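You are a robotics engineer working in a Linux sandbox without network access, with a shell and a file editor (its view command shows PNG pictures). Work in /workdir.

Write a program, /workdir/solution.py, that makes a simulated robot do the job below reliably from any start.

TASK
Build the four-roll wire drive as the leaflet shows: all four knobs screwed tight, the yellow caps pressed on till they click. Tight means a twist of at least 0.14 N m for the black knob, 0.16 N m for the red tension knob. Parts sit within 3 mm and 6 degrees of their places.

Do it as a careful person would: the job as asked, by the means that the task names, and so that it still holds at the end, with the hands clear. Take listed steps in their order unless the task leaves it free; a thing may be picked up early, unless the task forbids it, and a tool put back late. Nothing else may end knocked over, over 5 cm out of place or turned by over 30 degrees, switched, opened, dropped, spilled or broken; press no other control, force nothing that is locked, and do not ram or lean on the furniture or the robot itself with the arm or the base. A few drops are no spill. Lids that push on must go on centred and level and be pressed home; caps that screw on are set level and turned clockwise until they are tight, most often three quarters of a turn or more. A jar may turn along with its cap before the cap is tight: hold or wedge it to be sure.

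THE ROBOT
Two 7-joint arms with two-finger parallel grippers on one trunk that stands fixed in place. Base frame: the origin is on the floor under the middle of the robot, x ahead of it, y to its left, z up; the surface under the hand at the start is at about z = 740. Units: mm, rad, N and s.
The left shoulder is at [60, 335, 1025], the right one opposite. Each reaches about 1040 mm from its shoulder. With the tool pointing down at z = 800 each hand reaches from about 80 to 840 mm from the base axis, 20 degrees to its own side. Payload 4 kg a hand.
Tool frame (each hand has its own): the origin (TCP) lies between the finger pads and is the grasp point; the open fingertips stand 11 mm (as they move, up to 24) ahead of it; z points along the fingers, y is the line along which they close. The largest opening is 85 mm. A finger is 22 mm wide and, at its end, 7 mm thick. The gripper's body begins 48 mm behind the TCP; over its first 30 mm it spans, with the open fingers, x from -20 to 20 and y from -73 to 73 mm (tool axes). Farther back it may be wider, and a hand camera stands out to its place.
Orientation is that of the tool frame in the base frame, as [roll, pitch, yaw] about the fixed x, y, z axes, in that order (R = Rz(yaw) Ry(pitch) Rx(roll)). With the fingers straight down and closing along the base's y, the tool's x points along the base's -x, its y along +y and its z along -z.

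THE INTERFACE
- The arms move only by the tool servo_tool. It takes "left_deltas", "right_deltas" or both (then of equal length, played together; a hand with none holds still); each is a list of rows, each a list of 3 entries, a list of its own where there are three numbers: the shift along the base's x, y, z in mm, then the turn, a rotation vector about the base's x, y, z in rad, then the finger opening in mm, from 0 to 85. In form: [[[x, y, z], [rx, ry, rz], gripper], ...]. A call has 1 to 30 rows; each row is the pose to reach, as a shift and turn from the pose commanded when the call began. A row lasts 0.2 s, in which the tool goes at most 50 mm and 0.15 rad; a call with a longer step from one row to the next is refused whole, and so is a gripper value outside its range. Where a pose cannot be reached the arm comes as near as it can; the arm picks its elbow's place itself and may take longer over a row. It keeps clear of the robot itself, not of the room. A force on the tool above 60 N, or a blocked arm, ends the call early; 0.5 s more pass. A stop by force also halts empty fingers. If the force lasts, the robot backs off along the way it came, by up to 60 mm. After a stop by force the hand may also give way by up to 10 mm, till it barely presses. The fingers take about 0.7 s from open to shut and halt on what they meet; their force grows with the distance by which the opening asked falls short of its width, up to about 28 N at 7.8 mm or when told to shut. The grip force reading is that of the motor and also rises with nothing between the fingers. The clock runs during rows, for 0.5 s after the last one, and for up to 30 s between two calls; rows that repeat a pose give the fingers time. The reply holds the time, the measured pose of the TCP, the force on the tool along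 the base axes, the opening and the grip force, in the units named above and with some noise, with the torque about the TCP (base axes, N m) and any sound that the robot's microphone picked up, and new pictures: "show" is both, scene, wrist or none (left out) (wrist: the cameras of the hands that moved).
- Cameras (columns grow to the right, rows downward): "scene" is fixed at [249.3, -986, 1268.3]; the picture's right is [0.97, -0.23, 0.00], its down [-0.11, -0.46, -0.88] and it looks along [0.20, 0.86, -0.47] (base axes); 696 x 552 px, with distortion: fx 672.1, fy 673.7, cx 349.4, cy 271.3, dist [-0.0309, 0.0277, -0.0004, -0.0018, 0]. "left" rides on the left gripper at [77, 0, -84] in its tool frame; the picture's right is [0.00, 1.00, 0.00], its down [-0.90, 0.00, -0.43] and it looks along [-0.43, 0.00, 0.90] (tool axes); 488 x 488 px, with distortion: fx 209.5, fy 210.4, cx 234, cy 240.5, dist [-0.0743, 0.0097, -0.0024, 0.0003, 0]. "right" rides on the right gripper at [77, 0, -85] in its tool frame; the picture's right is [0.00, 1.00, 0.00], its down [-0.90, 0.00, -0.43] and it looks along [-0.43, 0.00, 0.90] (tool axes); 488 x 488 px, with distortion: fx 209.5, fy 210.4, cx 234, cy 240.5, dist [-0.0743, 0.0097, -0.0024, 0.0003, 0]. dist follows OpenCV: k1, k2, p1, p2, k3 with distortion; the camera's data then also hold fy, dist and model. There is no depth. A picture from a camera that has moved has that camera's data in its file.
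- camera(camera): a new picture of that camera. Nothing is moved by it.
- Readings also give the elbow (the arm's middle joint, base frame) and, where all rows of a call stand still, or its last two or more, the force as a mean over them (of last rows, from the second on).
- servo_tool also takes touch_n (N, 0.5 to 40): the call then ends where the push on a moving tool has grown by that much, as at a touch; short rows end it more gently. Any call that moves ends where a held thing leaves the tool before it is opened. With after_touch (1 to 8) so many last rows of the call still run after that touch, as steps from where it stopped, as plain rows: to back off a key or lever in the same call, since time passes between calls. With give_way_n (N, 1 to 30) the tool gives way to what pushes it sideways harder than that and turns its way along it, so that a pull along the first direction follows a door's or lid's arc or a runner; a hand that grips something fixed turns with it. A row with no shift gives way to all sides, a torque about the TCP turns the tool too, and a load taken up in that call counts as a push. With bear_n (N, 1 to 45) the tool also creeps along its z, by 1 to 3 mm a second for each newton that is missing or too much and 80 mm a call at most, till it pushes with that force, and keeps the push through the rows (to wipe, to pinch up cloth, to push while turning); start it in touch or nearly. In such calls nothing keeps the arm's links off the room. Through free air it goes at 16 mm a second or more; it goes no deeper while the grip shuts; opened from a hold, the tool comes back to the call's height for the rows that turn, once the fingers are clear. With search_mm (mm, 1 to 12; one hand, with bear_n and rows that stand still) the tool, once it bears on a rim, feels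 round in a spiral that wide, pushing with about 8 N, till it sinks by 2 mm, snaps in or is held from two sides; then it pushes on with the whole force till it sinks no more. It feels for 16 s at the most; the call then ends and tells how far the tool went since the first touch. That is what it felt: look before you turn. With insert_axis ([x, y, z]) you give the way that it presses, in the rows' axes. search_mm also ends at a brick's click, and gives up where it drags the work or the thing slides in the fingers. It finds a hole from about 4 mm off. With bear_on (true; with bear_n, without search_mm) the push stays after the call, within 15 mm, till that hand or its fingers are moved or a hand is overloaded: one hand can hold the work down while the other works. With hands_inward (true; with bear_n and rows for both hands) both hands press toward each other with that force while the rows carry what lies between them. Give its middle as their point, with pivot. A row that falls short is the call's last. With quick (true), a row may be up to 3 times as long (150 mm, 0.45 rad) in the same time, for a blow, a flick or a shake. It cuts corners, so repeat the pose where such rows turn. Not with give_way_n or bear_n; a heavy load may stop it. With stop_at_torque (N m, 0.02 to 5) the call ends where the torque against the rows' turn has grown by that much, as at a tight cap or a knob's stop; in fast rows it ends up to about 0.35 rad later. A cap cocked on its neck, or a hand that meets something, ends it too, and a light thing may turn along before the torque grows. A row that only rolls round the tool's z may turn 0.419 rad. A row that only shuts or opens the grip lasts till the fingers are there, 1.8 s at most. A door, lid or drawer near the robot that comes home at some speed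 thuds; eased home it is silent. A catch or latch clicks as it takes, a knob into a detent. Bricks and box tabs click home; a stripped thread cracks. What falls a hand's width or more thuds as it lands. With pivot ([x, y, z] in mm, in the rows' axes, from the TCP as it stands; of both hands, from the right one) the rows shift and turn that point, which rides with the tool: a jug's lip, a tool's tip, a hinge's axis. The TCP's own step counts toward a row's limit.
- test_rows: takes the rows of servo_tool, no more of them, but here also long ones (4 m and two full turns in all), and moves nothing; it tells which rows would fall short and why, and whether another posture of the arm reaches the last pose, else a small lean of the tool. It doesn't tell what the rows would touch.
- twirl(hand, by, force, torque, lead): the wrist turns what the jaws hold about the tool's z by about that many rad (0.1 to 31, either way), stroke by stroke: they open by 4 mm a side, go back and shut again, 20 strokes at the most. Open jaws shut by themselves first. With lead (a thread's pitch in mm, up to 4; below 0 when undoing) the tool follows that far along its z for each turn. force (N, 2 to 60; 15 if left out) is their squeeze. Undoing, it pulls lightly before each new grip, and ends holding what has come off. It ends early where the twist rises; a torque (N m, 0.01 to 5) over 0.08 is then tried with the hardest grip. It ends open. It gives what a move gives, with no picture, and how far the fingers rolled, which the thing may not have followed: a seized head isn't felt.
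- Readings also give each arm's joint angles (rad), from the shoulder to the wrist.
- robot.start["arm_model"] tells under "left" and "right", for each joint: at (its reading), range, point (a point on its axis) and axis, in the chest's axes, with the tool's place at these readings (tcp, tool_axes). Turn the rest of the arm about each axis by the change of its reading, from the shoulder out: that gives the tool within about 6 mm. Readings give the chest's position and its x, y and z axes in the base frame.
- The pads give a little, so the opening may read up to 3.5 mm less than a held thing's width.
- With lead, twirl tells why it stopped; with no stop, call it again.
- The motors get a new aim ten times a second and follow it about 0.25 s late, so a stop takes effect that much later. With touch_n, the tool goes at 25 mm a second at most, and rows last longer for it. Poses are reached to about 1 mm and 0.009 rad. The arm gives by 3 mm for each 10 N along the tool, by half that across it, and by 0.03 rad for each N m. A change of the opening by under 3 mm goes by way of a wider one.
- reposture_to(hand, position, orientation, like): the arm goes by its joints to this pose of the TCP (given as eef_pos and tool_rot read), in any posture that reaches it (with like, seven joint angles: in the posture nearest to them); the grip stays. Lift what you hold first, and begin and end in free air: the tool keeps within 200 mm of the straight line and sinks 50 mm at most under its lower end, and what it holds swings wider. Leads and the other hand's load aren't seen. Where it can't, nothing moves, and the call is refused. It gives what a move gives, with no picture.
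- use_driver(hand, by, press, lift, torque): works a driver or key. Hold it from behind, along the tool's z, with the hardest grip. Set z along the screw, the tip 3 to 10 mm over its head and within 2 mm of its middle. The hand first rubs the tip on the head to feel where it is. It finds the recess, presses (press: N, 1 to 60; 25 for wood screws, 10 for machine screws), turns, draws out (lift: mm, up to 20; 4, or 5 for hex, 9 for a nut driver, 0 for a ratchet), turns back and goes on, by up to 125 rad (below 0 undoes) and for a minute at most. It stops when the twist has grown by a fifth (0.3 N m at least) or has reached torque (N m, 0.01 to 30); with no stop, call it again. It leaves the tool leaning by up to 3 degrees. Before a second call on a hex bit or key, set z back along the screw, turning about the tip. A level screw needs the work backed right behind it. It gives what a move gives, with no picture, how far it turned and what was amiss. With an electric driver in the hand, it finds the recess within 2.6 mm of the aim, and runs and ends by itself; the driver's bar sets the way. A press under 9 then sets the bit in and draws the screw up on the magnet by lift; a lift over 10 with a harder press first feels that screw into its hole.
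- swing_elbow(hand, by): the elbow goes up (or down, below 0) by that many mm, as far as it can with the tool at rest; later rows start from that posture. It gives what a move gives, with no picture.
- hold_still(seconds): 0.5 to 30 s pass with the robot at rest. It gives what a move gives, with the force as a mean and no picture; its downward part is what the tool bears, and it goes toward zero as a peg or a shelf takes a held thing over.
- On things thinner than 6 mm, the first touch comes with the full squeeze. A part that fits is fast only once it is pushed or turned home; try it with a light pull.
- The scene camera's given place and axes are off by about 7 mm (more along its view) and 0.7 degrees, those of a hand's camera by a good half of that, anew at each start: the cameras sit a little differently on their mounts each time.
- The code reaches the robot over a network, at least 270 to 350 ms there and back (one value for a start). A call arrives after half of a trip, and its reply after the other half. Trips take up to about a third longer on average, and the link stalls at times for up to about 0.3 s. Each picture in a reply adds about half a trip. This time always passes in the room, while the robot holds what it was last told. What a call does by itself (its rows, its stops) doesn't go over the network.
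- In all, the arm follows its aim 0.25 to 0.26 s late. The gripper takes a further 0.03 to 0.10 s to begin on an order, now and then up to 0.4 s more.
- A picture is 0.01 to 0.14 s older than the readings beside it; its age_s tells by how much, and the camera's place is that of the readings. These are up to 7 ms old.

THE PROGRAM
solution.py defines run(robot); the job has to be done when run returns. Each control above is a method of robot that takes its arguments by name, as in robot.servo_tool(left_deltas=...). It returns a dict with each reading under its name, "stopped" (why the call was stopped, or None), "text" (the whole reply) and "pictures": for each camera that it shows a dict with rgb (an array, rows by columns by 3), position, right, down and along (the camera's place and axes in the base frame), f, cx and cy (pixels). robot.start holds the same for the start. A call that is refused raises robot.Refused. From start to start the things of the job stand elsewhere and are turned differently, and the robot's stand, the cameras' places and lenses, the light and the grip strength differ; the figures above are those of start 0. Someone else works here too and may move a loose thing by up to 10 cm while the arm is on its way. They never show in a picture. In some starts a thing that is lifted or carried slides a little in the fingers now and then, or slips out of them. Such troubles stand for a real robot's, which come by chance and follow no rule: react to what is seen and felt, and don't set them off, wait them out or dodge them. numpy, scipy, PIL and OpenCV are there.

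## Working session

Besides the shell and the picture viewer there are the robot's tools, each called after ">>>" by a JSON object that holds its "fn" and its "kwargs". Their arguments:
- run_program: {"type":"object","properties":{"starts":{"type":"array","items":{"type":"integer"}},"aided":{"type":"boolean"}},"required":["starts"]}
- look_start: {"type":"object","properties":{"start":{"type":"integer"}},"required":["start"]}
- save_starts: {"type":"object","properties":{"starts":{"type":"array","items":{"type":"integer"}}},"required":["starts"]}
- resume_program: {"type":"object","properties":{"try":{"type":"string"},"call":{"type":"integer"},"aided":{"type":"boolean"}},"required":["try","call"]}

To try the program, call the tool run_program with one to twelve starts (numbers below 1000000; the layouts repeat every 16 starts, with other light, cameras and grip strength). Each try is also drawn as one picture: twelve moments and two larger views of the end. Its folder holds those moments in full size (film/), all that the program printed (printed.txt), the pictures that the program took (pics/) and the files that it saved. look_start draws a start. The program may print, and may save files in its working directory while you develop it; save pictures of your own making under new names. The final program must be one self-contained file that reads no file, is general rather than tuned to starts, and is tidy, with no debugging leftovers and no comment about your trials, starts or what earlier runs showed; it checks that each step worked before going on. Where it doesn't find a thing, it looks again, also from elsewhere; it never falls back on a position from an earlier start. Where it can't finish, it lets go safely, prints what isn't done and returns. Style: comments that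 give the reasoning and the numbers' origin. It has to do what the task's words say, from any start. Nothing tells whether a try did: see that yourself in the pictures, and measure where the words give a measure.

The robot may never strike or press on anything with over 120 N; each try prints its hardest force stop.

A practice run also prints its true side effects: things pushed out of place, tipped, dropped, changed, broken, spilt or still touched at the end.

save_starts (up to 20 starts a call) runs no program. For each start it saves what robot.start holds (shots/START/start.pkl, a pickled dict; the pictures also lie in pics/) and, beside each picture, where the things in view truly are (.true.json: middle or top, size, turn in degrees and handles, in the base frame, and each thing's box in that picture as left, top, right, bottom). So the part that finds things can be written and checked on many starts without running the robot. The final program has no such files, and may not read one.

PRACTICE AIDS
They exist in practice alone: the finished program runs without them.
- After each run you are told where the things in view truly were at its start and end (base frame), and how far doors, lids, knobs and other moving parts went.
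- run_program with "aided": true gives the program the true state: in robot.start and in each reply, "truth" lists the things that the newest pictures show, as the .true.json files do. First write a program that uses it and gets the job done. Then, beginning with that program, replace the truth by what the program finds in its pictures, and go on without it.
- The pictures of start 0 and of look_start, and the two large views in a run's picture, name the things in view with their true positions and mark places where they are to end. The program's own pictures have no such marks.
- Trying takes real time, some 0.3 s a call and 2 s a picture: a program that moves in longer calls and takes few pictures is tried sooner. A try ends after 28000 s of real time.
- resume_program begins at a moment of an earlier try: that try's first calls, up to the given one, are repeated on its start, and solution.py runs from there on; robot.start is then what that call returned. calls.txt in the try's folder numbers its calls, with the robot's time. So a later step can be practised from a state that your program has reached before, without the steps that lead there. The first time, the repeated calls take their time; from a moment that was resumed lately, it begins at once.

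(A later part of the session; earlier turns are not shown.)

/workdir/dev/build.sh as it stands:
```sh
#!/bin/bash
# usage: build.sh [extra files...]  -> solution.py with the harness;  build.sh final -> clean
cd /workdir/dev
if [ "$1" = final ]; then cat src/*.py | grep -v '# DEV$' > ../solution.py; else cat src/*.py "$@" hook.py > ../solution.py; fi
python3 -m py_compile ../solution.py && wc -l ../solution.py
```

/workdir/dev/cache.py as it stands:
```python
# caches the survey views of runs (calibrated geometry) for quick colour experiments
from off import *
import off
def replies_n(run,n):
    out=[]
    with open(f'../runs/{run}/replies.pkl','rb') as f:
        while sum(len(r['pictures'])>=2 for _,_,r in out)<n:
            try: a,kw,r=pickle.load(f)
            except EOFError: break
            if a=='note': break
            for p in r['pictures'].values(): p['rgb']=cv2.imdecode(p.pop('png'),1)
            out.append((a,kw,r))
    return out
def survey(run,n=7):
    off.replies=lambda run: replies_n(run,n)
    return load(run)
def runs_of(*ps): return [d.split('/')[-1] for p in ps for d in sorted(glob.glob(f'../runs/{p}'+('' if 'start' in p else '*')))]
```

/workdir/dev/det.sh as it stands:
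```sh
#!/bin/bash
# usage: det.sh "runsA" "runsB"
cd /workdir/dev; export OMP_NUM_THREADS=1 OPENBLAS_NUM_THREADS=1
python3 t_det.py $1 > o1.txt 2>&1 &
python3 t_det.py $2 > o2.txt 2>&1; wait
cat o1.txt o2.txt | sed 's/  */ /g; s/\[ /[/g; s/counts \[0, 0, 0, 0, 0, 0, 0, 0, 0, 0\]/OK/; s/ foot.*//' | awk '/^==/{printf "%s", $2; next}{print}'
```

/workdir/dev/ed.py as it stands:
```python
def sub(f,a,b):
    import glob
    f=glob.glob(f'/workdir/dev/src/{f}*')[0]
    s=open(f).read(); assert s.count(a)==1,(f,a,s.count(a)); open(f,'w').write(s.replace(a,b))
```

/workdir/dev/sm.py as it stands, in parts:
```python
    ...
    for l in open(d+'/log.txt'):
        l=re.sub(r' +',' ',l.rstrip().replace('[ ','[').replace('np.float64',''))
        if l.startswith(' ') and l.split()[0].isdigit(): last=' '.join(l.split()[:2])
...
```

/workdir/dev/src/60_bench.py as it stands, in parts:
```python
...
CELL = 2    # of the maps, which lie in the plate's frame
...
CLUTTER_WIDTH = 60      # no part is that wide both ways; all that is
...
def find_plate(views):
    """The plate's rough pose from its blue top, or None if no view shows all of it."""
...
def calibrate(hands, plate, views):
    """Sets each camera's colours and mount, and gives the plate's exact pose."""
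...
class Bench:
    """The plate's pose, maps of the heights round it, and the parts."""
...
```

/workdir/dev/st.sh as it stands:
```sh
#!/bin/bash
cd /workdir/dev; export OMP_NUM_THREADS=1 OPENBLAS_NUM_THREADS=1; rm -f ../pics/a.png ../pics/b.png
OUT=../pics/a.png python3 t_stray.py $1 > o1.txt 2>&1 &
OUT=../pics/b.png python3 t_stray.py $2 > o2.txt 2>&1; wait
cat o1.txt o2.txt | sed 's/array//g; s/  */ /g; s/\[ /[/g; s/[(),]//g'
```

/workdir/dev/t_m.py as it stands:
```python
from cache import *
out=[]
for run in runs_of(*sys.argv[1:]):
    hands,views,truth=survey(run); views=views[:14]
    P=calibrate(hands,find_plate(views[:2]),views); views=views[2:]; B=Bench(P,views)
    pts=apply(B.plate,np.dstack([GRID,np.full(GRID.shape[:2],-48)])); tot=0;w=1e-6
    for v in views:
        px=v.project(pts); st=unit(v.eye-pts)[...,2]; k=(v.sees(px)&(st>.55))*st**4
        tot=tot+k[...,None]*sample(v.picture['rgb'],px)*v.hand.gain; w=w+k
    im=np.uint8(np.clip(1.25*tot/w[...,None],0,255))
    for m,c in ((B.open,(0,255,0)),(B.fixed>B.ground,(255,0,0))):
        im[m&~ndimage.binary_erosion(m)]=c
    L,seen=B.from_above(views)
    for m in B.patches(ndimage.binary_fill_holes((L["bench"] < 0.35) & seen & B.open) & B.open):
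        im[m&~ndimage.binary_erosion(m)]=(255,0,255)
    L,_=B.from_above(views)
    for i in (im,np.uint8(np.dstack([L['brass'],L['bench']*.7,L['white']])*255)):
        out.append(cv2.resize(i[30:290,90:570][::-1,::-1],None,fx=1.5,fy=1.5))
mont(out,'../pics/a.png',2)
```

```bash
                colours = {colour for colour in looks if looks[colour][mask].mean() > 0.25}
                kinds = [kind for kind in wanted
                         if any(solid.colour in colours - {"hole", "pin"} for solid in kind.solids)]
                middle = apply(bench.plate, (*GRID[mask].mean(0), 10 - BOARD_DROP))
                part = self.identify(GRID[mask], bench.best_views(views, middle, 4), kinds, whole)
                if part:
                    bench.admit(part)

    def review(self, part, view):
        """Measures a loose part again in a close view. False if it is no longer there.

        One view tells little about height, so that comes from all views together.
        """
        if self.bench.is_stray(part):
            match = StraySearch(self.bench, part.kind, [view] + part.views).refine(part.pose)
            DEV.best = match  # DEV
            part.pose = match.pose
            return match.good
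        patch = apply(self.bench.to_plate @ part.pose, part.kind.points)[:, :2]
        found = self.identify(patch, [view] + part.views[:3], [part.kind])
        if not found:
            return False
        match = self.settle(part.kind, found.pose, [view], (5, 3, 2))
        DEV.best = match  # DEV
        if not match.good or apart(match.pose, found.pose)[0] > 3:
            return False
        part.pose, part.views = match.pose, found.views
        return True

    def rise(self, part, views):
        """How far a part stands over the seat at its pose; inf if it is not seen there."""
        kind, screens = part.kind, self.bench.works(part)
        spread = (0.1, 0.1, 5, 0, 0, 0 if kind.period else 0.3)
        pose = fit(kind.solids, part.pose, views, spread, (5, 3, 2, 2), screens=screens)
        DEV.best = judge(kind, pose, views, screens)  # DEV
        return (pose - part.pose)[2, 3] if judge(kind, pose, views, screens).good else np.inf


class StraySearch:
    """Seeks a part that has fallen on the plate, where it may lie at any height and angle."""

    def __init__(self, bench, kind, views):
        self.bench, self.kind = bench, kind
        self.views = sorted(views, key=lambda view: norm(view.eye - bench.plate[:3, 3]))[:6]
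        self.works, self.heights = bench.works(), bench.heights(bench.fitted)
        known = [*bench.screens, *self.works, (LETTERING, bench.plate)]
        self.blind = [view.blind_to(known) for view in self.views]
        DEV.blind, DEV.best, DEV.rivals = self.blind, None, []  # DEV

    def cloud(self):
        """The points over the plate where most views show its colour without a reason."""
        space = np.moveaxis(np.mgrid[-70:71:3, -135:136:3, 3:50:3], 0, -1)
        points, colour = apply(self.bench.plate, space), SURFACES.index(self.kind.solids[0].colour)
        votes = np.mean([sample(view.layers[colour] * view.clear, view.project(points))
                         for view in self.blind], 0)
        votes = ndimage.gaussian_filter(votes / 255, 1)
        DEV.votes = votes  # DEV
        return space[joined(votes >= max(votes.max(), 0.15), votes > 0.6 * votes.max())]

    def refine(self, pose):
        """The Match near a pose. It has no merit if the part would float, or be inside others."""
        kind, views, works = self.kind, self.views, self.works
        pose = fit(kind.solids, pose, views, (8, 8, 8, 0.4, 0.4, 0.4), (6, 4, 3, 2), screens=works)
        match = judge(kind, pose, views, works)
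        merit = (match.merit + judge(kind, pose, self.blind, works).merit) / 2
        local = apply(self.bench.to_plate @ pose, kind.points)
        over = local[:, 2] - self.heights[cells(local)]
        rests = over.min() < 5 and np.minimum(over, 0).mean() > -3
        return replace(match, merit=merit if rests else -np.inf)

    def shaken(self, pose):
        """A pose that is off by about as much as a fit can make good."""
        shift, spin = DICE.normal(0, [[4], [0.5]], (2, 3))
        return moved(turned_about(pose, apply(pose, self.kind.middle), turn(spin)), shift)

    def find(self):
        """The part, or None. Fits begin at its colour and on its seats; the best are varied."""
        kind, plate, cloud = self.kind, self.bench.plate, self.cloud()
        if not len(cloud):
            return None
        shifts = lattice(np.r_[-30:31:3], np.r_[-30:31:3], np.r_[-12:13:4])
        starts = [slide(kind.solids, plate @ moved(pose, EZ * cloud[:, 2].mean()),
                        self.views + self.blind, shifts, self.works)
                  for pose in guesses(kind, cloud[:, :2], whole=False)]
        rivals = [self.refine(pose) for pose in starts + [plate @ seat for seat in kind.seats]]
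        for count in (8, 6, 4, 2, 1):
            parents = sorted(rivals)[-count:] * (24 // count)
            rivals += [self.refine(self.shaken(parent.pose)) for parent in parents]
        best = max(rivals)
        DEV.rivals, DEV.best = sorted(rivals)[::-1], best  # DEV
        sure = best.good and best.merit > 0 and best.edges > 0.42   # some edges match by chance
        return Part(kind, best.pose, self.views, best.merit) if sure else None


E
python3 - <<'E'
from ed import sub
import glob
sub('40','self.colour > 0.45 and self.edges > 0.3 and self.colour + self.edges > 1','self.colour > 0.4 and self.edges > 0.3 and self.colour + self.edges > 0.9')
sub('50','''            stopped = self.move(goal, stride, touch_n=push)
            before, left = left, (self.pose - goal)[2, 3]
            if not stopped or left < 2 or left > before - 1.5:
''','''            self.move(goal, stride, touch_n=push)
            before, left = left, (self.pose - goal)[2, 3]
            if left < 2 or left > before - 1.5:
''')
sub('50','''    def holds(self):''','''    def let_go(self):
        """Opens the fingers, draws them off the part and takes a picture."""
        self.load, self.opening = None, min(self.gap + 8, WIDE_OPEN)
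        away = moved(self.aim, way_out(self.aim) * 40)
        self.follow([self.aim] + self.line(self.aim, away, 25) + [away], show="wrist")

    def holds(self):''')
w='''def way_out(tool):
    """The direction nearest to upward in which the pads can slide off a part."""
    return unit(EZ - tool[2, 1] * tool[:3, 1])


'''
sub('70',w,''); sub('50','def paced(',w+'def paced(')
f=glob.glob('src/70*')[0]; s=open(f).read(); a=s.index('\n    def put_aside'); b=s.index('\n\ndef rows_between'); open(f,'w').write(s[:a]+s[b:])
sub('70','''        return moved(self.grasp, way_out(self.grasp) * HOVER)
''','''        return moved(self.grasp, way_out(self.grasp) * HOVER)

    @property
    def target(self):
        """The part's pose when it is let go."""
        return self.release @ inverse(self.load.grip)

    def repeats(self, other):
        return self.hand is other.hand and all(apart(self.grasp, other.grasp) < (10, 0.4))
''')
sub('70','''            return sorted(replace(move, cost=move.cost + 100 * sum(
                hand is move.hand and all(apart(grasp, move.grasp) < (10, 0.4))
                for hand, grasp in failed)) for move in grips)
''','''            return sorted(replace(move, cost=move.cost + RETRY * sum(map(move.repeats, failed)))
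                          for move in grips)
''')
sub('70','''RIGHTING = np.radians([-60, 30])    # leans that share a quarter turn and keep the camera off the bench
REGRIP = 80             # the cost of setting a part down and gripping it again
WOUND_UP = 2.45         # the last joint's angle when a knob is set on, so that it can turn far
''','''RIGHTING = np.radians([-60, 30])    # leans a quarter turn apart that keep the camera off the bench
WOUND_UP = 2.45         # the last joint's angle when a knob is set on, so that it can turn far

# Costs count in rows of motion; an easy move takes about 50.
REGRIP = 80             # for setting a part down and gripping it again
RETRY = 100             # for a grip that has been tried
POOR = 200              # from here on, roundabout ways are worth planning

# Ways to find room for the fingers: cost, spare opening, margin round them, and shift aside.
SQUEEZES = [(0, 12, 6, 0), (10, 10, 2, 0), (20, 10, 2, 4), (20, 10, 2, -4),
            (25, 6, 2, 0), (40, 6, 2, 8), (40, 6, 2, -8)]
''')
sub('70','''    cost: float         # about the rows that it takes, with more for each risk
''','''    cost: float
''')
sub('70','''        for cost, spare, margin, aside in ((0, 12, 6, 0), (10, 10, 2, 0), (20, 10, 2, 4), (20, 10, 2, -4),
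                                           (25, 6, 2, 0), (40, 6, 2, 8), (40, 6, 2, -8)):
''','''        for cost, spare, margin, aside in SQUEEZES:
''')
sub('70','''            lift = 2 + max(self.lift(moved(grasp, out * way), points, margin) for way in (0, 25, HOVER))
''','''            lift = 2 + max(self.lift(moved(grasp, out * way), points, margin)
                           for way in (0, HOVER / 2, HOVER))
''')
sub('70','''                if tool[2, 2] > -0.45 or lean and abs(tool[2, 1]) > (0.7 if handle.headings else 0.2):
''','''                slant = 0.7 if handle.headings else 0.2     # of the closing line, at most
                if tool[2, 2] > -0.45 or lean and abs(tool[2, 1]) > slant:
''')
sub('70','''                        load = Load(part, handle, inverse(pose) @ grasp)
                        found.append(Move(cost + rows_between(hand, hand.aim, grasp), hand, load, grasp, opening))
''','''                        cost += rows_between(hand, hand.aim, grasp)
                        load = Load(part, handle, inverse(pose) @ grasp)
                        found.append(Move(cost, hand, load, grasp, opening))
''')
sub('70','''        hand, load = move.hand, move.load
        x, y, _ = load.grip[:3, 1]
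''','''        hand, kind, grip = move.hand, move.load.part.kind, move.load.grip
        x, y, _ = grip[:3, 1]
''')
sub('70','''            foot = EZ * (load.part.kind.points @ rot[2]).min() + rot @ load.part.kind.middle * (1, 1, 0)
            release = pose_of(spot - foot, rot) @ load.grip
''','''            foot = EZ * (kind.points @ rot[2]).min() + rot @ kind.middle * (1, 1, 0)
            release = pose_of(spot - foot, rot) @ grip
''')
sub('70','''                    cost = 20 * (strain + 1 + release[2, 2]) + rows_between(hand, move.grasp, release)
                    found.append(replace(move, cost=move.cost + cost, release=moved(release, EZ * fall)))
''','''                    cost = move.cost + rows_between(hand, move.grasp, release)
                    cost += 20 * (strain + 1 + release[2, 2])
                    found.append(replace(move, cost=cost, release=moved(release, EZ * fall)))
''')
sub('70','best.cost < 200','best.cost < POOR')
sub('70','''        if not options or min(options).cost > 200:
            options += itertools.islice(self.layings([move for move in grips if abs(move.load.grip[2, 2]) < 0.9][:40], spots, hands), 24)
''','''        if not options or min(options).cost > POOR:
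            slanted = [move for move in grips if abs(move.load.grip[2, 2]) < 0.9][:40]
            options += itertools.islice(self.layings(slanted, spots, hands), 24)
''')
sub('40','''        middle = self.points.mean(0)
        pixels = self.pixels + (self.view.project(middle + shifts) - self.view.project(middle))[:, None]
        inner, outer = (self.view.likeness(self.surfaces, pixels + way * self.normals)
''','''        view, middle = self.view, self.points.mean(0)
        pixels = self.pixels + (view.project(middle + shifts) - view.project(middle))[:, None]
        inner, outer = (view.likeness(self.surfaces, pixels + way * self.normals)
''')
sub('40','''    return [edges for edges in (Edges(solids, pose, view, screens) for view in views) if edges.count]
''','''    found = (Edges(solids, pose, view, screens) for view in views)
    return [edges for edges in found if edges.count]
''')
sub('40','''        low, high = np.clip([corners.min(0) - 1, corners.max(0) + 2], 0, len(view.clear)).astype(int)
''','''        low, high = np.int32(np.clip([corners.min(0) - 1, corners.max(0) + 2], 0, len(view.clear)))
''')
sub('50','''        firm, slid = (judge(kind, fit(kind.solids, expected, [view], (2, 0.2, sink, 0.005, tip, spin),
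                                      reaches, view.tool[:3, :3]), [view])
                      for sink, tip, reaches in ((0.3, 0.03, (5, 3, 2, 2)), (3, 0.1, (9, 7, 5, 3, 2, 2))))
''','''
        def seen(sink, tip, reaches):
            spread = (2, 0.2, sink, 0.005, tip, spin)
            pose = fit(kind.solids, expected, [view], spread, reaches, view.tool[:3, :3])
            return judge(kind, pose, [view])

        firm, slid = seen(0.3, 0.03, (5, 3, 2, 2)), seen(3, 0.1, (9, 7, 5, 3, 2, 2))
''')
s=open('t_stray.py').read()
s=s.replace('B.find_stray(kind,vs)','StraySearch(B,kind,vs).find()').replace('B.votes','DEV.votes').replace('B.rivals','DEV.rivals').replace('B.blind','DEV.blind'); open('t_stray.py','w').write(s)
s=open('t_det.py').read()
s=s.replace('errs=[]; ident=B.identify','errs=[]; F=Finder(B); ident=F.identify').replace('B.identify=spy; B.take_stock','F.identify=spy; F.take_stock').replace('B.rivals','DEV.rivals').replace('B.best','DEV.best'); open('t_det.py','w').write(s)
E
cat > ex9.py <<'E'

# dev harness: lets parts go over the plate, to exercise the recovery
LIMIT = 2200
_carry = Builder.carry
def _dropping(self, hand, target, height, exact=False):
    load = hand.load
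    if not hasattr(self, 'rng'):
        self.rng = np.random.default_rng(int(self.hands[0].robot.start['pictures']['left']['rgb'].sum()))
        pick = self.rng.choice(18, 7, replace=False).tolist()
        self.todo, self.back = set(pick[1:]), {pick[0]}; log('DROPS', sorted(self.todo), self.back)
    n = len(self.bench.fitted)
    if exact and n in self.back:
        self.back.clear(); _carry(self, hand, target, height, exact); raise Setback('harness put back')
    if exact and n in self.todo:
        self.todo.remove(n)
        goal = moved(target @ load.grip, EZ * height)
        path = Planner(self.bench).route(hand, goal)
        local = np.array([apply(self.bench.to_plate @ p @ inverse(load.grip), load.part.kind.middle) for p in path])
        over = np.flatnonzero((np.abs(local[:, 0]) < 60) & (np.abs(local[:, 1]) < 120))
        step = np.r_[np.linalg.norm(np.diff(local, axis=0), axis=1), 0][over] + 6
        i = self.rng.choice(over, p=step / step.sum())
        path = (path + [goal] * 6)[:i + 5]
        if len(path) > 25:
            hand.follow(path[:-25]); path = path[-25:]
        rows = hand.rows(path)
        for r in rows[f'{hand.name}_deltas'][-4:]: r[2] = min(85.0, hand.gap + 6)
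        hand.opening = r[2]
        hand.take(hand.robot.servo_tool(**rows), path[-1])
        hand.opening = 0; hand.follow([hand.aim] * 4, show='wrist')
        log('DROP', local[i].round(), [(apply(self.bench.to_plate, t['centre']).round().tolist(), t.get('tilt')) for t in hand.reply.get('truth', []) if t['name'] == load.part.kind.name])
        raise Setback('harness drop')
    return _carry(self, hand, target, height, exact)
Builder.carry = _dropping
MAX_TRIES = 7
E
./build.sh final; awk 'length>100' ../solution.py; python3 -m pyflakes ../solution.py 2>&1 | head; ./build.sh ex9.py;  ./det.sh "014_start1[038]* " "010 007_start[0-5]" | grep -v "^ none" | cut -c1-170 | tail -60
```

```text
1820 ../solution.py
python3.13: No module named pyflakes
1933 ../solution.py
014_start1000 OK err [-0.16 0.21 -0.21] [0.37 0.26 0.05] t 15.6 minmerit 308
Traceback (most recent call last):
 File "/workdir/dev/t_det.py", line 7, in <module>
 print('==',run,P[:3,3].round(1),'foot',np.array(B.foot).round(),'board',*B.corners)
 ^^^^^^
AttributeError: 'Bench' object has no attribute 'foot'
010_start17 OK err [-0.62 -0.58 -0.11] [0.38 0.2 0.05] t 16.8 minmerit 251
010_start18 brass pinion [422. -232. 756.] ('brass pinion', array([-0.6, 0.1, -0.1]), 'tilt', 0, 'dyaw', 0) tilt 0 sc 365 0.48 0.54 next ('grooved drive roll', 334, 12) 4
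 OK err [-0.61 -0.19 -0.08] [0.31 0.24 0.06] t 17.8 minmerit 135
010_start19 OK err [0.03 0.28 0.53] [0.21 0.39 0.13] t 19.4 minmerit 247
010_start21 OK err [-0.22 -0.63 -0.16] [0.18 0.36 0.31] t 18.9 minmerit 289
010_start22 OK err [0.04 0.17 0.04] [0.43 0.29 0.06] t 19.4 minmerit 204
010_start29 OK err [-0.37 1.08 0.57] [0.41 0.23 0.37] t 16.2 minmerit 262
010_start30 OK err [0.42 0.46 0.05] [0.24 0.18 0.13] t 18.6 minmerit 255
010_start48 OK err [0.61 0.43 -0.35] [0.3 0.25 0.32] t 21.5 minmerit 228
007_start0 OK err [0.23 0.56 -0.13] [0.26 0.32 0.27] t 22.0 minmerit 207
007_start1 OK err [0.66 0.27 -0.05] [0.21 0.29 0.07] t 16.1 minmerit 256
007_start2 OK err [1.04 0.64 -0.09] [0.34 0.21 0.06] t 14.6 minmerit 297
007_start3 OK err [-0.27 0.49 0.13] [0.31 0.28 0.14] t 16.3 minmerit 194
007_start4 none [-213.35 -146.78] 141 4 [('pressure arm', 371, '0.90 0.20')]
 OK err [-0.18 -0.4 0.14] [0.38 0.41 0.29] t 20.1 minmerit 264
007_start5 white wire guide [740. -290. 760.] - tilt 7 sc 46 0.79 0.37 next ('white wire guide', 20, 95) 1
 OK err [0.29 1. 0.18] [0.26 0.25 0.31] t 17.6 minmerit 260
```

```bash
cd /workdir/dev; sed -i 's/B.patches(/Finder(B).patches(/' t_m.py; cat > t_leaf.py <<'E'
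from cache import *
for run in runs_of(*sys.argv[1:]):
    hands,views,truth=survey(run); views=views[:14]
    P=calibrate(hands,find_plate(views[:2]),views); B=Bench(P,views[2:])
    f=getattr(B,'foot',None); n=int(run.split('start')[1])
    print('%02d'%(n%16),run,P[:2,3].round(),f and (round(f[0],2),np.array(f[1:]).round()),'board',np.r_[B.corners],'clutter',(B.fixed==20).sum(),'open',B.open.sum())
E
export OMP_NUM_THREADS=1 OPENBLAS_NUM_THREADS=1; python3 t_leaf.py 007 009 010 > o1.txt & python3 t_leaf.py 013 014 015 > o2.txt; wait; sort o1.txt o2.txt | sed 's/np.float64//; s/array//; s/[(),]//g; s/  */ /g; s/\. / /g; s/\.\]/]/g; s/_start/ /'; python3 t_m.py 014_start1001 007_start9
```

```text
00 007 0 [485 -60] -0.12 [ 180 -281 149] board [-195 -389 137 391] clutter 7118 open 138833
00 010 48 [486 -60] -0.12 [ 179 -279 148] board [-195 -391 135 391] clutter 6716 open 139838
01 007 1 [ 535 -109] -0.05 [ 200 -280 147] board [-195 -391 137 391] clutter 7194 open 141242
01 010 17 [ 534 -110] -0.05 [ 199 -280 147] board [-195 -391 137 391] clutter 6529 open 142491
01 015 2001 [ 535 -109] -0.04 [ 200 -274 150] board [-195 -389 135 391] clutter 6722 open 142323
02 007 2 [586 41] -0.06 [ 202 -133 294] board [-195 -391 137 391] clutter 7234 open 140467
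02 010 18 [584 40] -0.06 [ 201 -133 292] board [-195 -389 135 391] clutter 7285 open 144594
02 013 1010 [585 40] -0.06 [ 202 -133 292] board [-195 -389 135 389] clutter 6735 open 141222
02 013 1058 [585 40] -0.06 [ 201 -133 293] board [-195 -389 135 391] clutter 7395 open 143994
02 014 1058 [585 40] -0.06 [ 201 -133 292] board [-195 -389 135 391] clutter 7345 open 144036
02 014 18 [584 40] -0.06 [ 201 -133 294] board [-195 -389 135 391] clutter 7298 open 144451
02 015 2002 [585 40] -0.06 [ 202 -132 294] board [-195 -391 135 391] clutter 6729 open 141498
03 007 3 [ 535 -159] -0.09 [ 192 -281 146] board [-195 -391 137 391] clutter 7068 open 140571
03 010 19 [ 535 -160] -0.11 [ 190 -284 142] board [-195 -391 137 391] clutter 7682 open 143458
04 007 4 [584 40] 0.11 [ 191 -163 265] board [-195 -389 137 389] clutter 7161 open 139718
04 009 4 [584 40] 0.11 [ 190 -163 264] board [-195 -391 135 389] clutter 7683 open 143150
04 013 1028 [585 40] 0.11 [ 190 -163 264] board [-195 -389 135 391] clutter 7673 open 143214
04 014 1028 [585 40] 0.11 [ 190 -163 264] board [-195 -389 135 391] clutter 7723 open 143178
05 007 5 [435 -9] 0.0 [ 192 -278 148] board [-195 -391 137 391] clutter 7173 open 139190
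05 010 21 [435 -10] -0.02 [ 189 -282 144] board [-195 -391 137 391] clutter 6596 open 140216
06 007 6 [435 -9] -0.06 [ 201 -140 287] board [-195 -391 137 391] clutter 7080 open 139687
06 010 22 [435 -10] -0.06 [ 199 -140 287] board [-195 -391 137 391] clutter 6552 open 141336
06 013 1014 [435 -9] -0.06 [ 200 -140 287] board [-195 -391 135 391] clutter 6638 open 141620
06 015 2006 [434 -10] -0.06 [ 200 -140 287] board [-195 -391 137 391] clutter 6629 open 141051
07 007 7 [435 40] 0.03 [ 174 -186 243] board [-195 -391 137 391] clutter 7252 open 137685
07 013 1015 [436 41] 0.04 [ 173 -187 243] board [-195 -391 137 391] clutter 6761 open 139394
07 014 1015 [436 41] 0.04 [ 173 -187 241] board [-195 -391 137 391] clutter 7439 open 139318
07 015 2007 [435 41] 0.04 [ 173 -187 243] board [-195 -389 135 391] clutter 7758 open 140663
08 007 8 [ 435 -160] 0.05 [ 176 -248 179] board [-195 -391 137 391] clutter 7198 open 137616
08 013 1000 [ 435 -160] 0.06 [ 175 -250 177] board [-195 -389 135 391] clutter 6641 open 138580
08 014 1000 [ 435 -160] 0.06 [ 175 -250 177] board [-195 -389 135 391] clutter 6629 open 138588
08 015 2008 [ 435 -160] 0.06 [ 175 -248 177] board [-195 -389 137 391] clutter 6736 open 138314
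09 007 9 [535 -10] 0.02 [ 216 -238 190] board [-195 -391 137 391] clutter 7083 open 142584
09 014 1001 [534 -10] None board [-195 -391 135 391] clutter 6616 open 170445
09 015 2009 [534 -10] 0.0 [ 214 -242 184] board [-195 -391 135 391] clutter 6704 open 143321
10 007 10 [435 40] -0.02 [ 185 -288 138] board [-195 -391 137 391] clutter 7211 open 139316
10 014 1002 [435 40] -0.02 [ 185 -288 138] board [-195 -391 137 391] clutter 6627 open 140932
10 015 2010 [435 40] -0.02 [ 185 -288 138] board [-195 -391 137 391] clutter 7589 open 142568
11 007 11 [ 485 -109] 0.02 [ 200 -250 176] board [-195 -391 137 391] clutter 7208 open 140907
11 014 1003 [ 485 -111] 0.0 [ 198 -254 172] board [-195 -391 135 391] clutter 7313 open 142563
12 009 12 [534 -59] -0.13 [ 216 -186 242] board [-195 -389 137 391] clutter 6647 open 142407
12 014 1004 [535 -59] -0.13 [ 216 -185 242] board [-195 -391 135 389] clutter 6281 open 142703
12 015 2012 [535 -60] -0.13 [ 216 -186 242] board [-195 -391 137 391] clutter 6707 open 142677
13 009 13 [584 -60] -0.13 [ 201 -200 228] board [-195 -391 135 391] clutter 6426 open 141575
13 010 29 [585 -59] -0.13 [ 201 -200 228] board [-195 -391 135 391] clutter 6570 open 141219
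13 014 13 [584 -60] -0.13 [ 201 -200 228] board [-195 -391 135 391] clutter 6427 open 141009
14 010 30 [435 -10] 0.02 [ 202 -234 190] board [-195 -391 135 391] clutter 6345 open 142538
14 013 1022 [435 -10] 0.02 [ 202 -234 192] board [-195 -391 137 391] clutter 6773 open 142088
14 014 1022 [435 -10] 0.02 [ 202 -236 192] board [-195 -391 137 391] clutter 6767 open 142013
15 009 15 [ 535 -110] 0.07 [ 185 -152 274] board [-195 -391 135 391] clutter 6425 open 140671
15 013 1023 [ 535 -110] 0.07 [ 185 -152 273] board [-195 -389 135 389] clutter 6641 open 140583
15 014 1023 [ 535 -110] 0.07 [ 185 -152 273] board [-195 -389 135 389] clutter 6638 open 140571
```

View /workdir/pics/a.png

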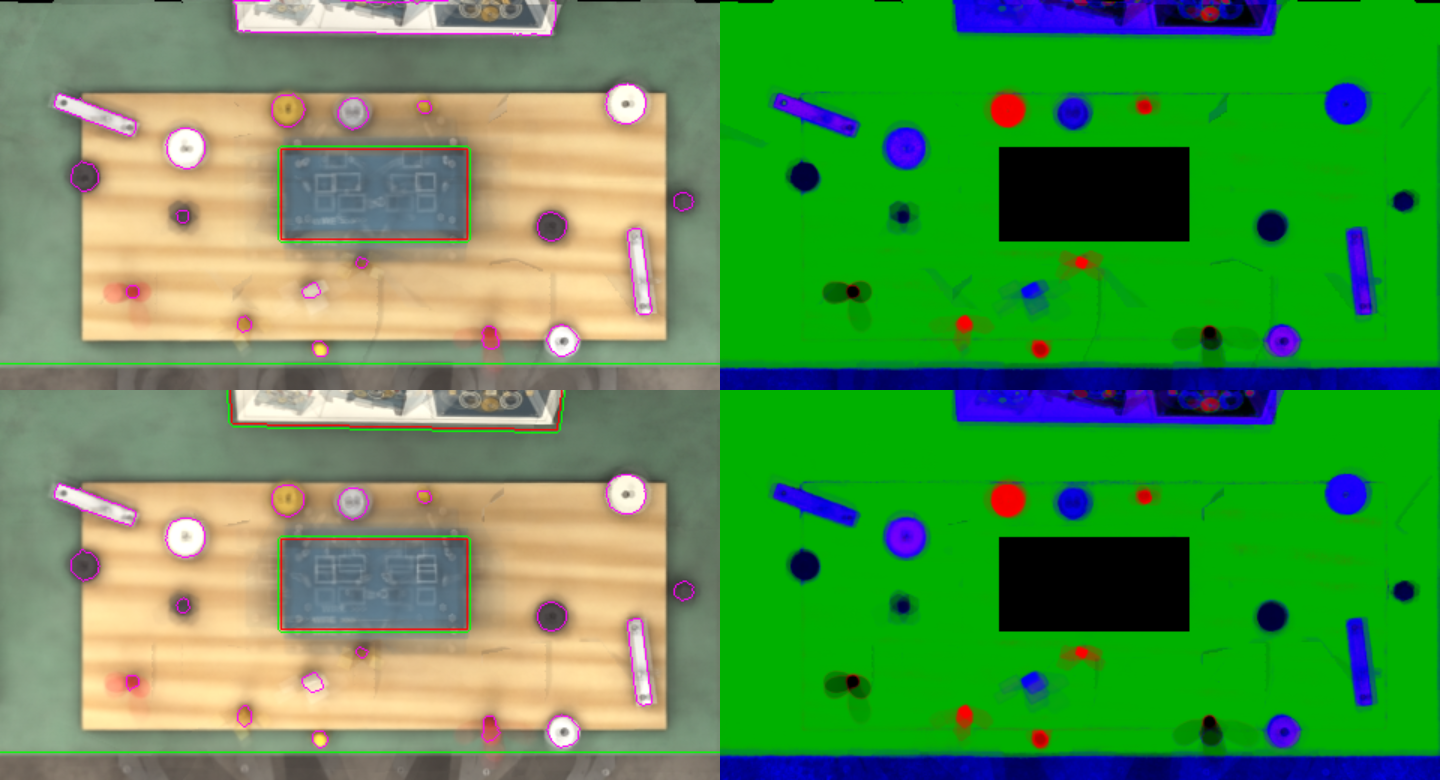

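```bash
cd /workdir/dev; python3 - <<'E'
from ed import sub
sub('60','''CLUTTER_WIDTH = 60      # no part is that wide both ways; all that is
CLUTTER_HEIGHT = 80     # counts as that high
''','''CLUTTER_HEIGHT = 80     # taken for all else that is larger than a part
TOO_LARGE = np.array([(60, 60), (20, 200)])     # rectangles that no part fills
''')
sub('60','''        """Enters all that is wider than a part: the leaflet behind the plate, and clutter."""
        size = CLUTTER_WIDTH // CELL
        wide = ndimage.maximum_filter(ndimage.minimum_filter(covered, size), size)
''','''        """Enters all that is larger than a part: the leaflet behind the plate, and clutter."""
        wide = np.any([ndimage.maximum_filter(ndimage.minimum_filter(covered, size), size)
                       for size in TOO_LARGE // CELL], 0)
''')
E
export OMP_NUM_THREADS=1 OPENBLAS_NUM_THREADS=1; cat o1.txt o2.txt | sort > before.txt; python3 t_leaf.py 007 009 010 > o1.txt & python3 t_leaf.py 013 014 015 > o2.txt; wait; sort o1.txt o2.txt | diff before.txt -;  ./det.sh "014_start100?" "014_start10[125]? 014_start1[38]" | grep -v "^ none" | cut -c1-170; LIM=1 ./st.sh 015_start2007 015_start2008; ./build.sh ex9.py
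```

```text
6c6
< 02 007_start2 [586.  41.] (np.float64(-0.06), array([ 202., -133.,  294.])) board [-195. -391.  137.  391.] clutter 7234 open 140467
---
> 02 007_start2 [586.  41.] (np.float64(-0.06), array([ 202., -132.,  294.])) board [-195. -391.  137.  391.] clutter 7234 open 140475
8c8
< 02 013_start1010 [585.  40.] (np.float64(-0.06), array([ 202., -133.,  292.])) board [-195. -389.  135.  389.] clutter 6735 open 141222
---
> 02 013_start1010 [585.  40.] (np.float64(-0.06), array([ 201., -132.,  293.])) board [-195. -389.  135.  389.] clutter 6735 open 141234
11c11
< 02 014_start18 [584.  40.] (np.float64(-0.06), array([ 201., -133.,  294.])) board [-195. -389.  135.  391.] clutter 7298 open 144451
---
> 02 014_start18 [584.  40.] (np.float64(-0.06), array([ 201., -132.,  294.])) board [-195. -389.  135.  391.] clutter 7298 open 144456
16,18c16,18
< 04 009_start4 [584.  40.] (np.float64(0.11), array([ 190., -163.,  264.])) board [-195. -391.  135.  389.] clutter 7683 open 143150
< 04 013_start1028 [585.  40.] (np.float64(0.11), array([ 190., -163.,  264.])) board [-195. -389.  135.  391.] clutter 7673 open 143214
< 04 014_start1028 [585.  40.] (np.float64(0.11), array([ 190., -163.,  264.])) board [-195. -389.  135.  391.] clutter 7723 open 143178
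---
> 04 009_start4 [584.  40.] (np.float64(0.11), array([ 190., -163.,  266.])) board [-195. -391.  135.  389.] clutter 7683 open 143037
> 04 013_start1028 [585.  40.] (np.float64(0.11), array([ 190., -163.,  266.])) board [-195. -389.  135.  391.] clutter 7673 open 143103
> 04 014_start1028 [585.  40.] (np.float64(0.11), array([ 190., -163.,  266.])) board [-195. -389.  135.  391.] clutter 7723 open 143066
31,32c31,32
< 08 014_start1000 [ 435. -160.] (np.float64(0.06), array([ 175., -250.,  177.])) board [-195. -389.  135.  391.] clutter 6629 open 138588
< 08 015_start2008 [ 435. -160.] (np.float64(0.06), array([ 175., -248.,  177.])) board [-195. -389.  137.  391.] clutter 6736 open 138314
---
> 08 014_start1000 [ 435. -160.] (np.float64(0.06), array([ 175., -250.,  179.])) board [-195. -389.  135.  391.] clutter 6629 open 138458
> 08 015_start2008 [ 435. -160.] (np.float64(0.06), array([ 175., -248.,  179.])) board [-195. -389.  137.  391.] clutter 6736 open 138187
34,35c34,35
< 09 014_start1001 [534. -10.] None board [-195. -391.  135.  391.] clutter 6616 open 170445
< 09 015_start2009 [534. -10.] (np.float64(0.0), array([ 214., -242.,  184.])) board [-195. -391.  135.  391.] clutter 6704 open 143321
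---
> 09 014_start1001 [534. -10.] (np.float64(0.02), array([ 215., -238.,  190.])) board [-195. -391.  135.  391.] clutter 6616 open 144006
> 09 015_start2009 [534. -10.] (np.float64(0.0), array([ 214., -242.,  186.])) board [-195. -391.  135.  391.] clutter 6704 open 143206
39c39
< 11 007_start11 [ 485. -109.] (np.float64(0.02), array([ 200., -250.,  176.])) board [-195. -391.  137.  391.] clutter 7208 open 140907
---
> 11 007_start11 [ 485. -109.] (np.float64(0.02), array([ 200., -250.,  176.])) board [-195. -391.  137.  391.] clutter 7208 open 140915
41c41
< 12 009_start12 [534. -59.] (np.float64(-0.13), array([ 216., -186.,  242.])) board [-195. -389.  137.  391.] clutter 6647 open 142407
---
> 12 009_start12 [534. -59.] (np.float64(-0.13), array([ 216., -186.,  242.])) board [-195. -389.  137.  391.] clutter 6647 open 142411
47c47
< 14 010_start30 [435. -10.] (np.float64(0.02), array([ 202., -234.,  190.])) board [-195. -391.  135.  391.] clutter 6345 open 142538
---
> 14 010_start30 [435. -10.] (np.float64(0.02), array([ 202., -234.,  192.])) board [-195. -391.  135.  391.] clutter 6345 open 142419
51,52c51,52
< 15 013_start1023 [ 535. -110.] (np.float64(0.07), array([ 185., -152.,  273.])) board [-195. -389.  135.  389.] clutter 6641 open 140583
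< 15 014_start1023 [ 535. -110.] (np.float64(0.07), array([ 185., -152.,  273.])) board [-195. -389.  135.  389.] clutter 6638 open 140571
---
> 15 013_start1023 [ 535. -110.] (np.float64(0.07), array([ 185., -152.,  276.])) board [-195. -389.  135.  389.] clutter 6641 open 140455
> 15 014_start1023 [ 535. -110.] (np.float64(0.07), array([ 185., -152.,  275.])) board [-195. -389.  135.  389.] clutter 6638 open 140451
014_start1000 OK err [-0.16 0.21 -0.21] [0.37 0.26 0.05] t 13.6 minmerit 308
014_start1001 OK err [-0.78 0.05 0.02] [0.2 0.27 0.05] t 20.0 minmerit 247
014_start1002 OK err [0.31 -0.21 0.22] [0.19 0.24 0.14] t 13.7 minmerit 234
014_start1003 OK err [0.23 -0.64 -0.29] [0.2 0.4 0.13] t 13.6 minmerit 280
014_start1004 none [265.36 301.09] 44 1 [('white wire guide', -97, '0.07 0.47')]
 OK err [-0.11 0.58 0.12] [0.19 0.17 0.05] t 12.8 minmerit 299
014_start1015 OK err [1.08 0.68 0.16] [0.25 0.25 0.2 ] t 15.4 minmerit 262
014_start1022 none [-210.76 -136.95] 21 4 [('yellow axle cap', -10, '0.33 0.48')]
 OK err [0.18 -0.12 0.37] [0.3 0.21 0.35] t 14.7 minmerit 204
014_start1023 none [-180.2 345.57] 70 4 [('white wire guide', 244, '0.64 0.29')]
 OK err [0.19 -0.53 0. ] [0.34 0.26 0.18] t 15.0 minmerit 204
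014_start1028 OK err [0.61 0.22 -0.37] [0.32 0.28 0.33] t 18.4 minmerit 282
014_start1058 brass wire guide [596. -375. 758.] ('brass wire guide', array([-0.5, 0.2, 0.2]), 'tilt', 0, 'dyaw', -6) tilt 0 sc 437 0.80 0.64 next ('yellow axle cap', 143
 OK err [-0.07 0.16 0.22] [0.29 0.31 0.05] t 12.3 minmerit 232
014_start13 OK err [-0.83 0.45 0.24] [0.24 0.17 0.21] t 13.7 minmerit 241
014_start18 none [-168.85 -281.05] 82 4 [('grooved drive roll', 294, '0.63 0.22')]
 brass wire guide [596. -375. 758.] ('brass wire guide', array([-1.2, -0.1, 0. ]), 'tilt', 0, 'dyaw', -5) tilt 0 sc 455 0.76 0.66 next ('yellow axle cap', 141, 0) 4
 brass pinion [422. -232. 756.] ('brass pinion', array([-0.7, 0.2, 0. ]), 'tilt', 0, 'dyaw', 0) tilt 0 sc 319 0.47 0.52 next ('brass pinion', 81, 58) 4
 OK err [-0.65 -0.2 0.03] [0.35 0.25 0.07] t 16.2 minmerit 129
 2007 white guide true [2. -1. 16.] 59 peak [-7 3 6] 0.48 [-0.1 1.2 0. ] 59 [456 '0.91 0.54' 455 '0.91 0.54'] 11
 plan 75 False seat False
 2008 white guide true [-1. 1. 18.] 69 peak [-10 -3 9] 0.68 [0.1 -0.4 0.1] 111 [679 '0.94 0.73' 679 '0.94 0.73'] 11
 plan 102 False seat False
1933 ../solution.py
```

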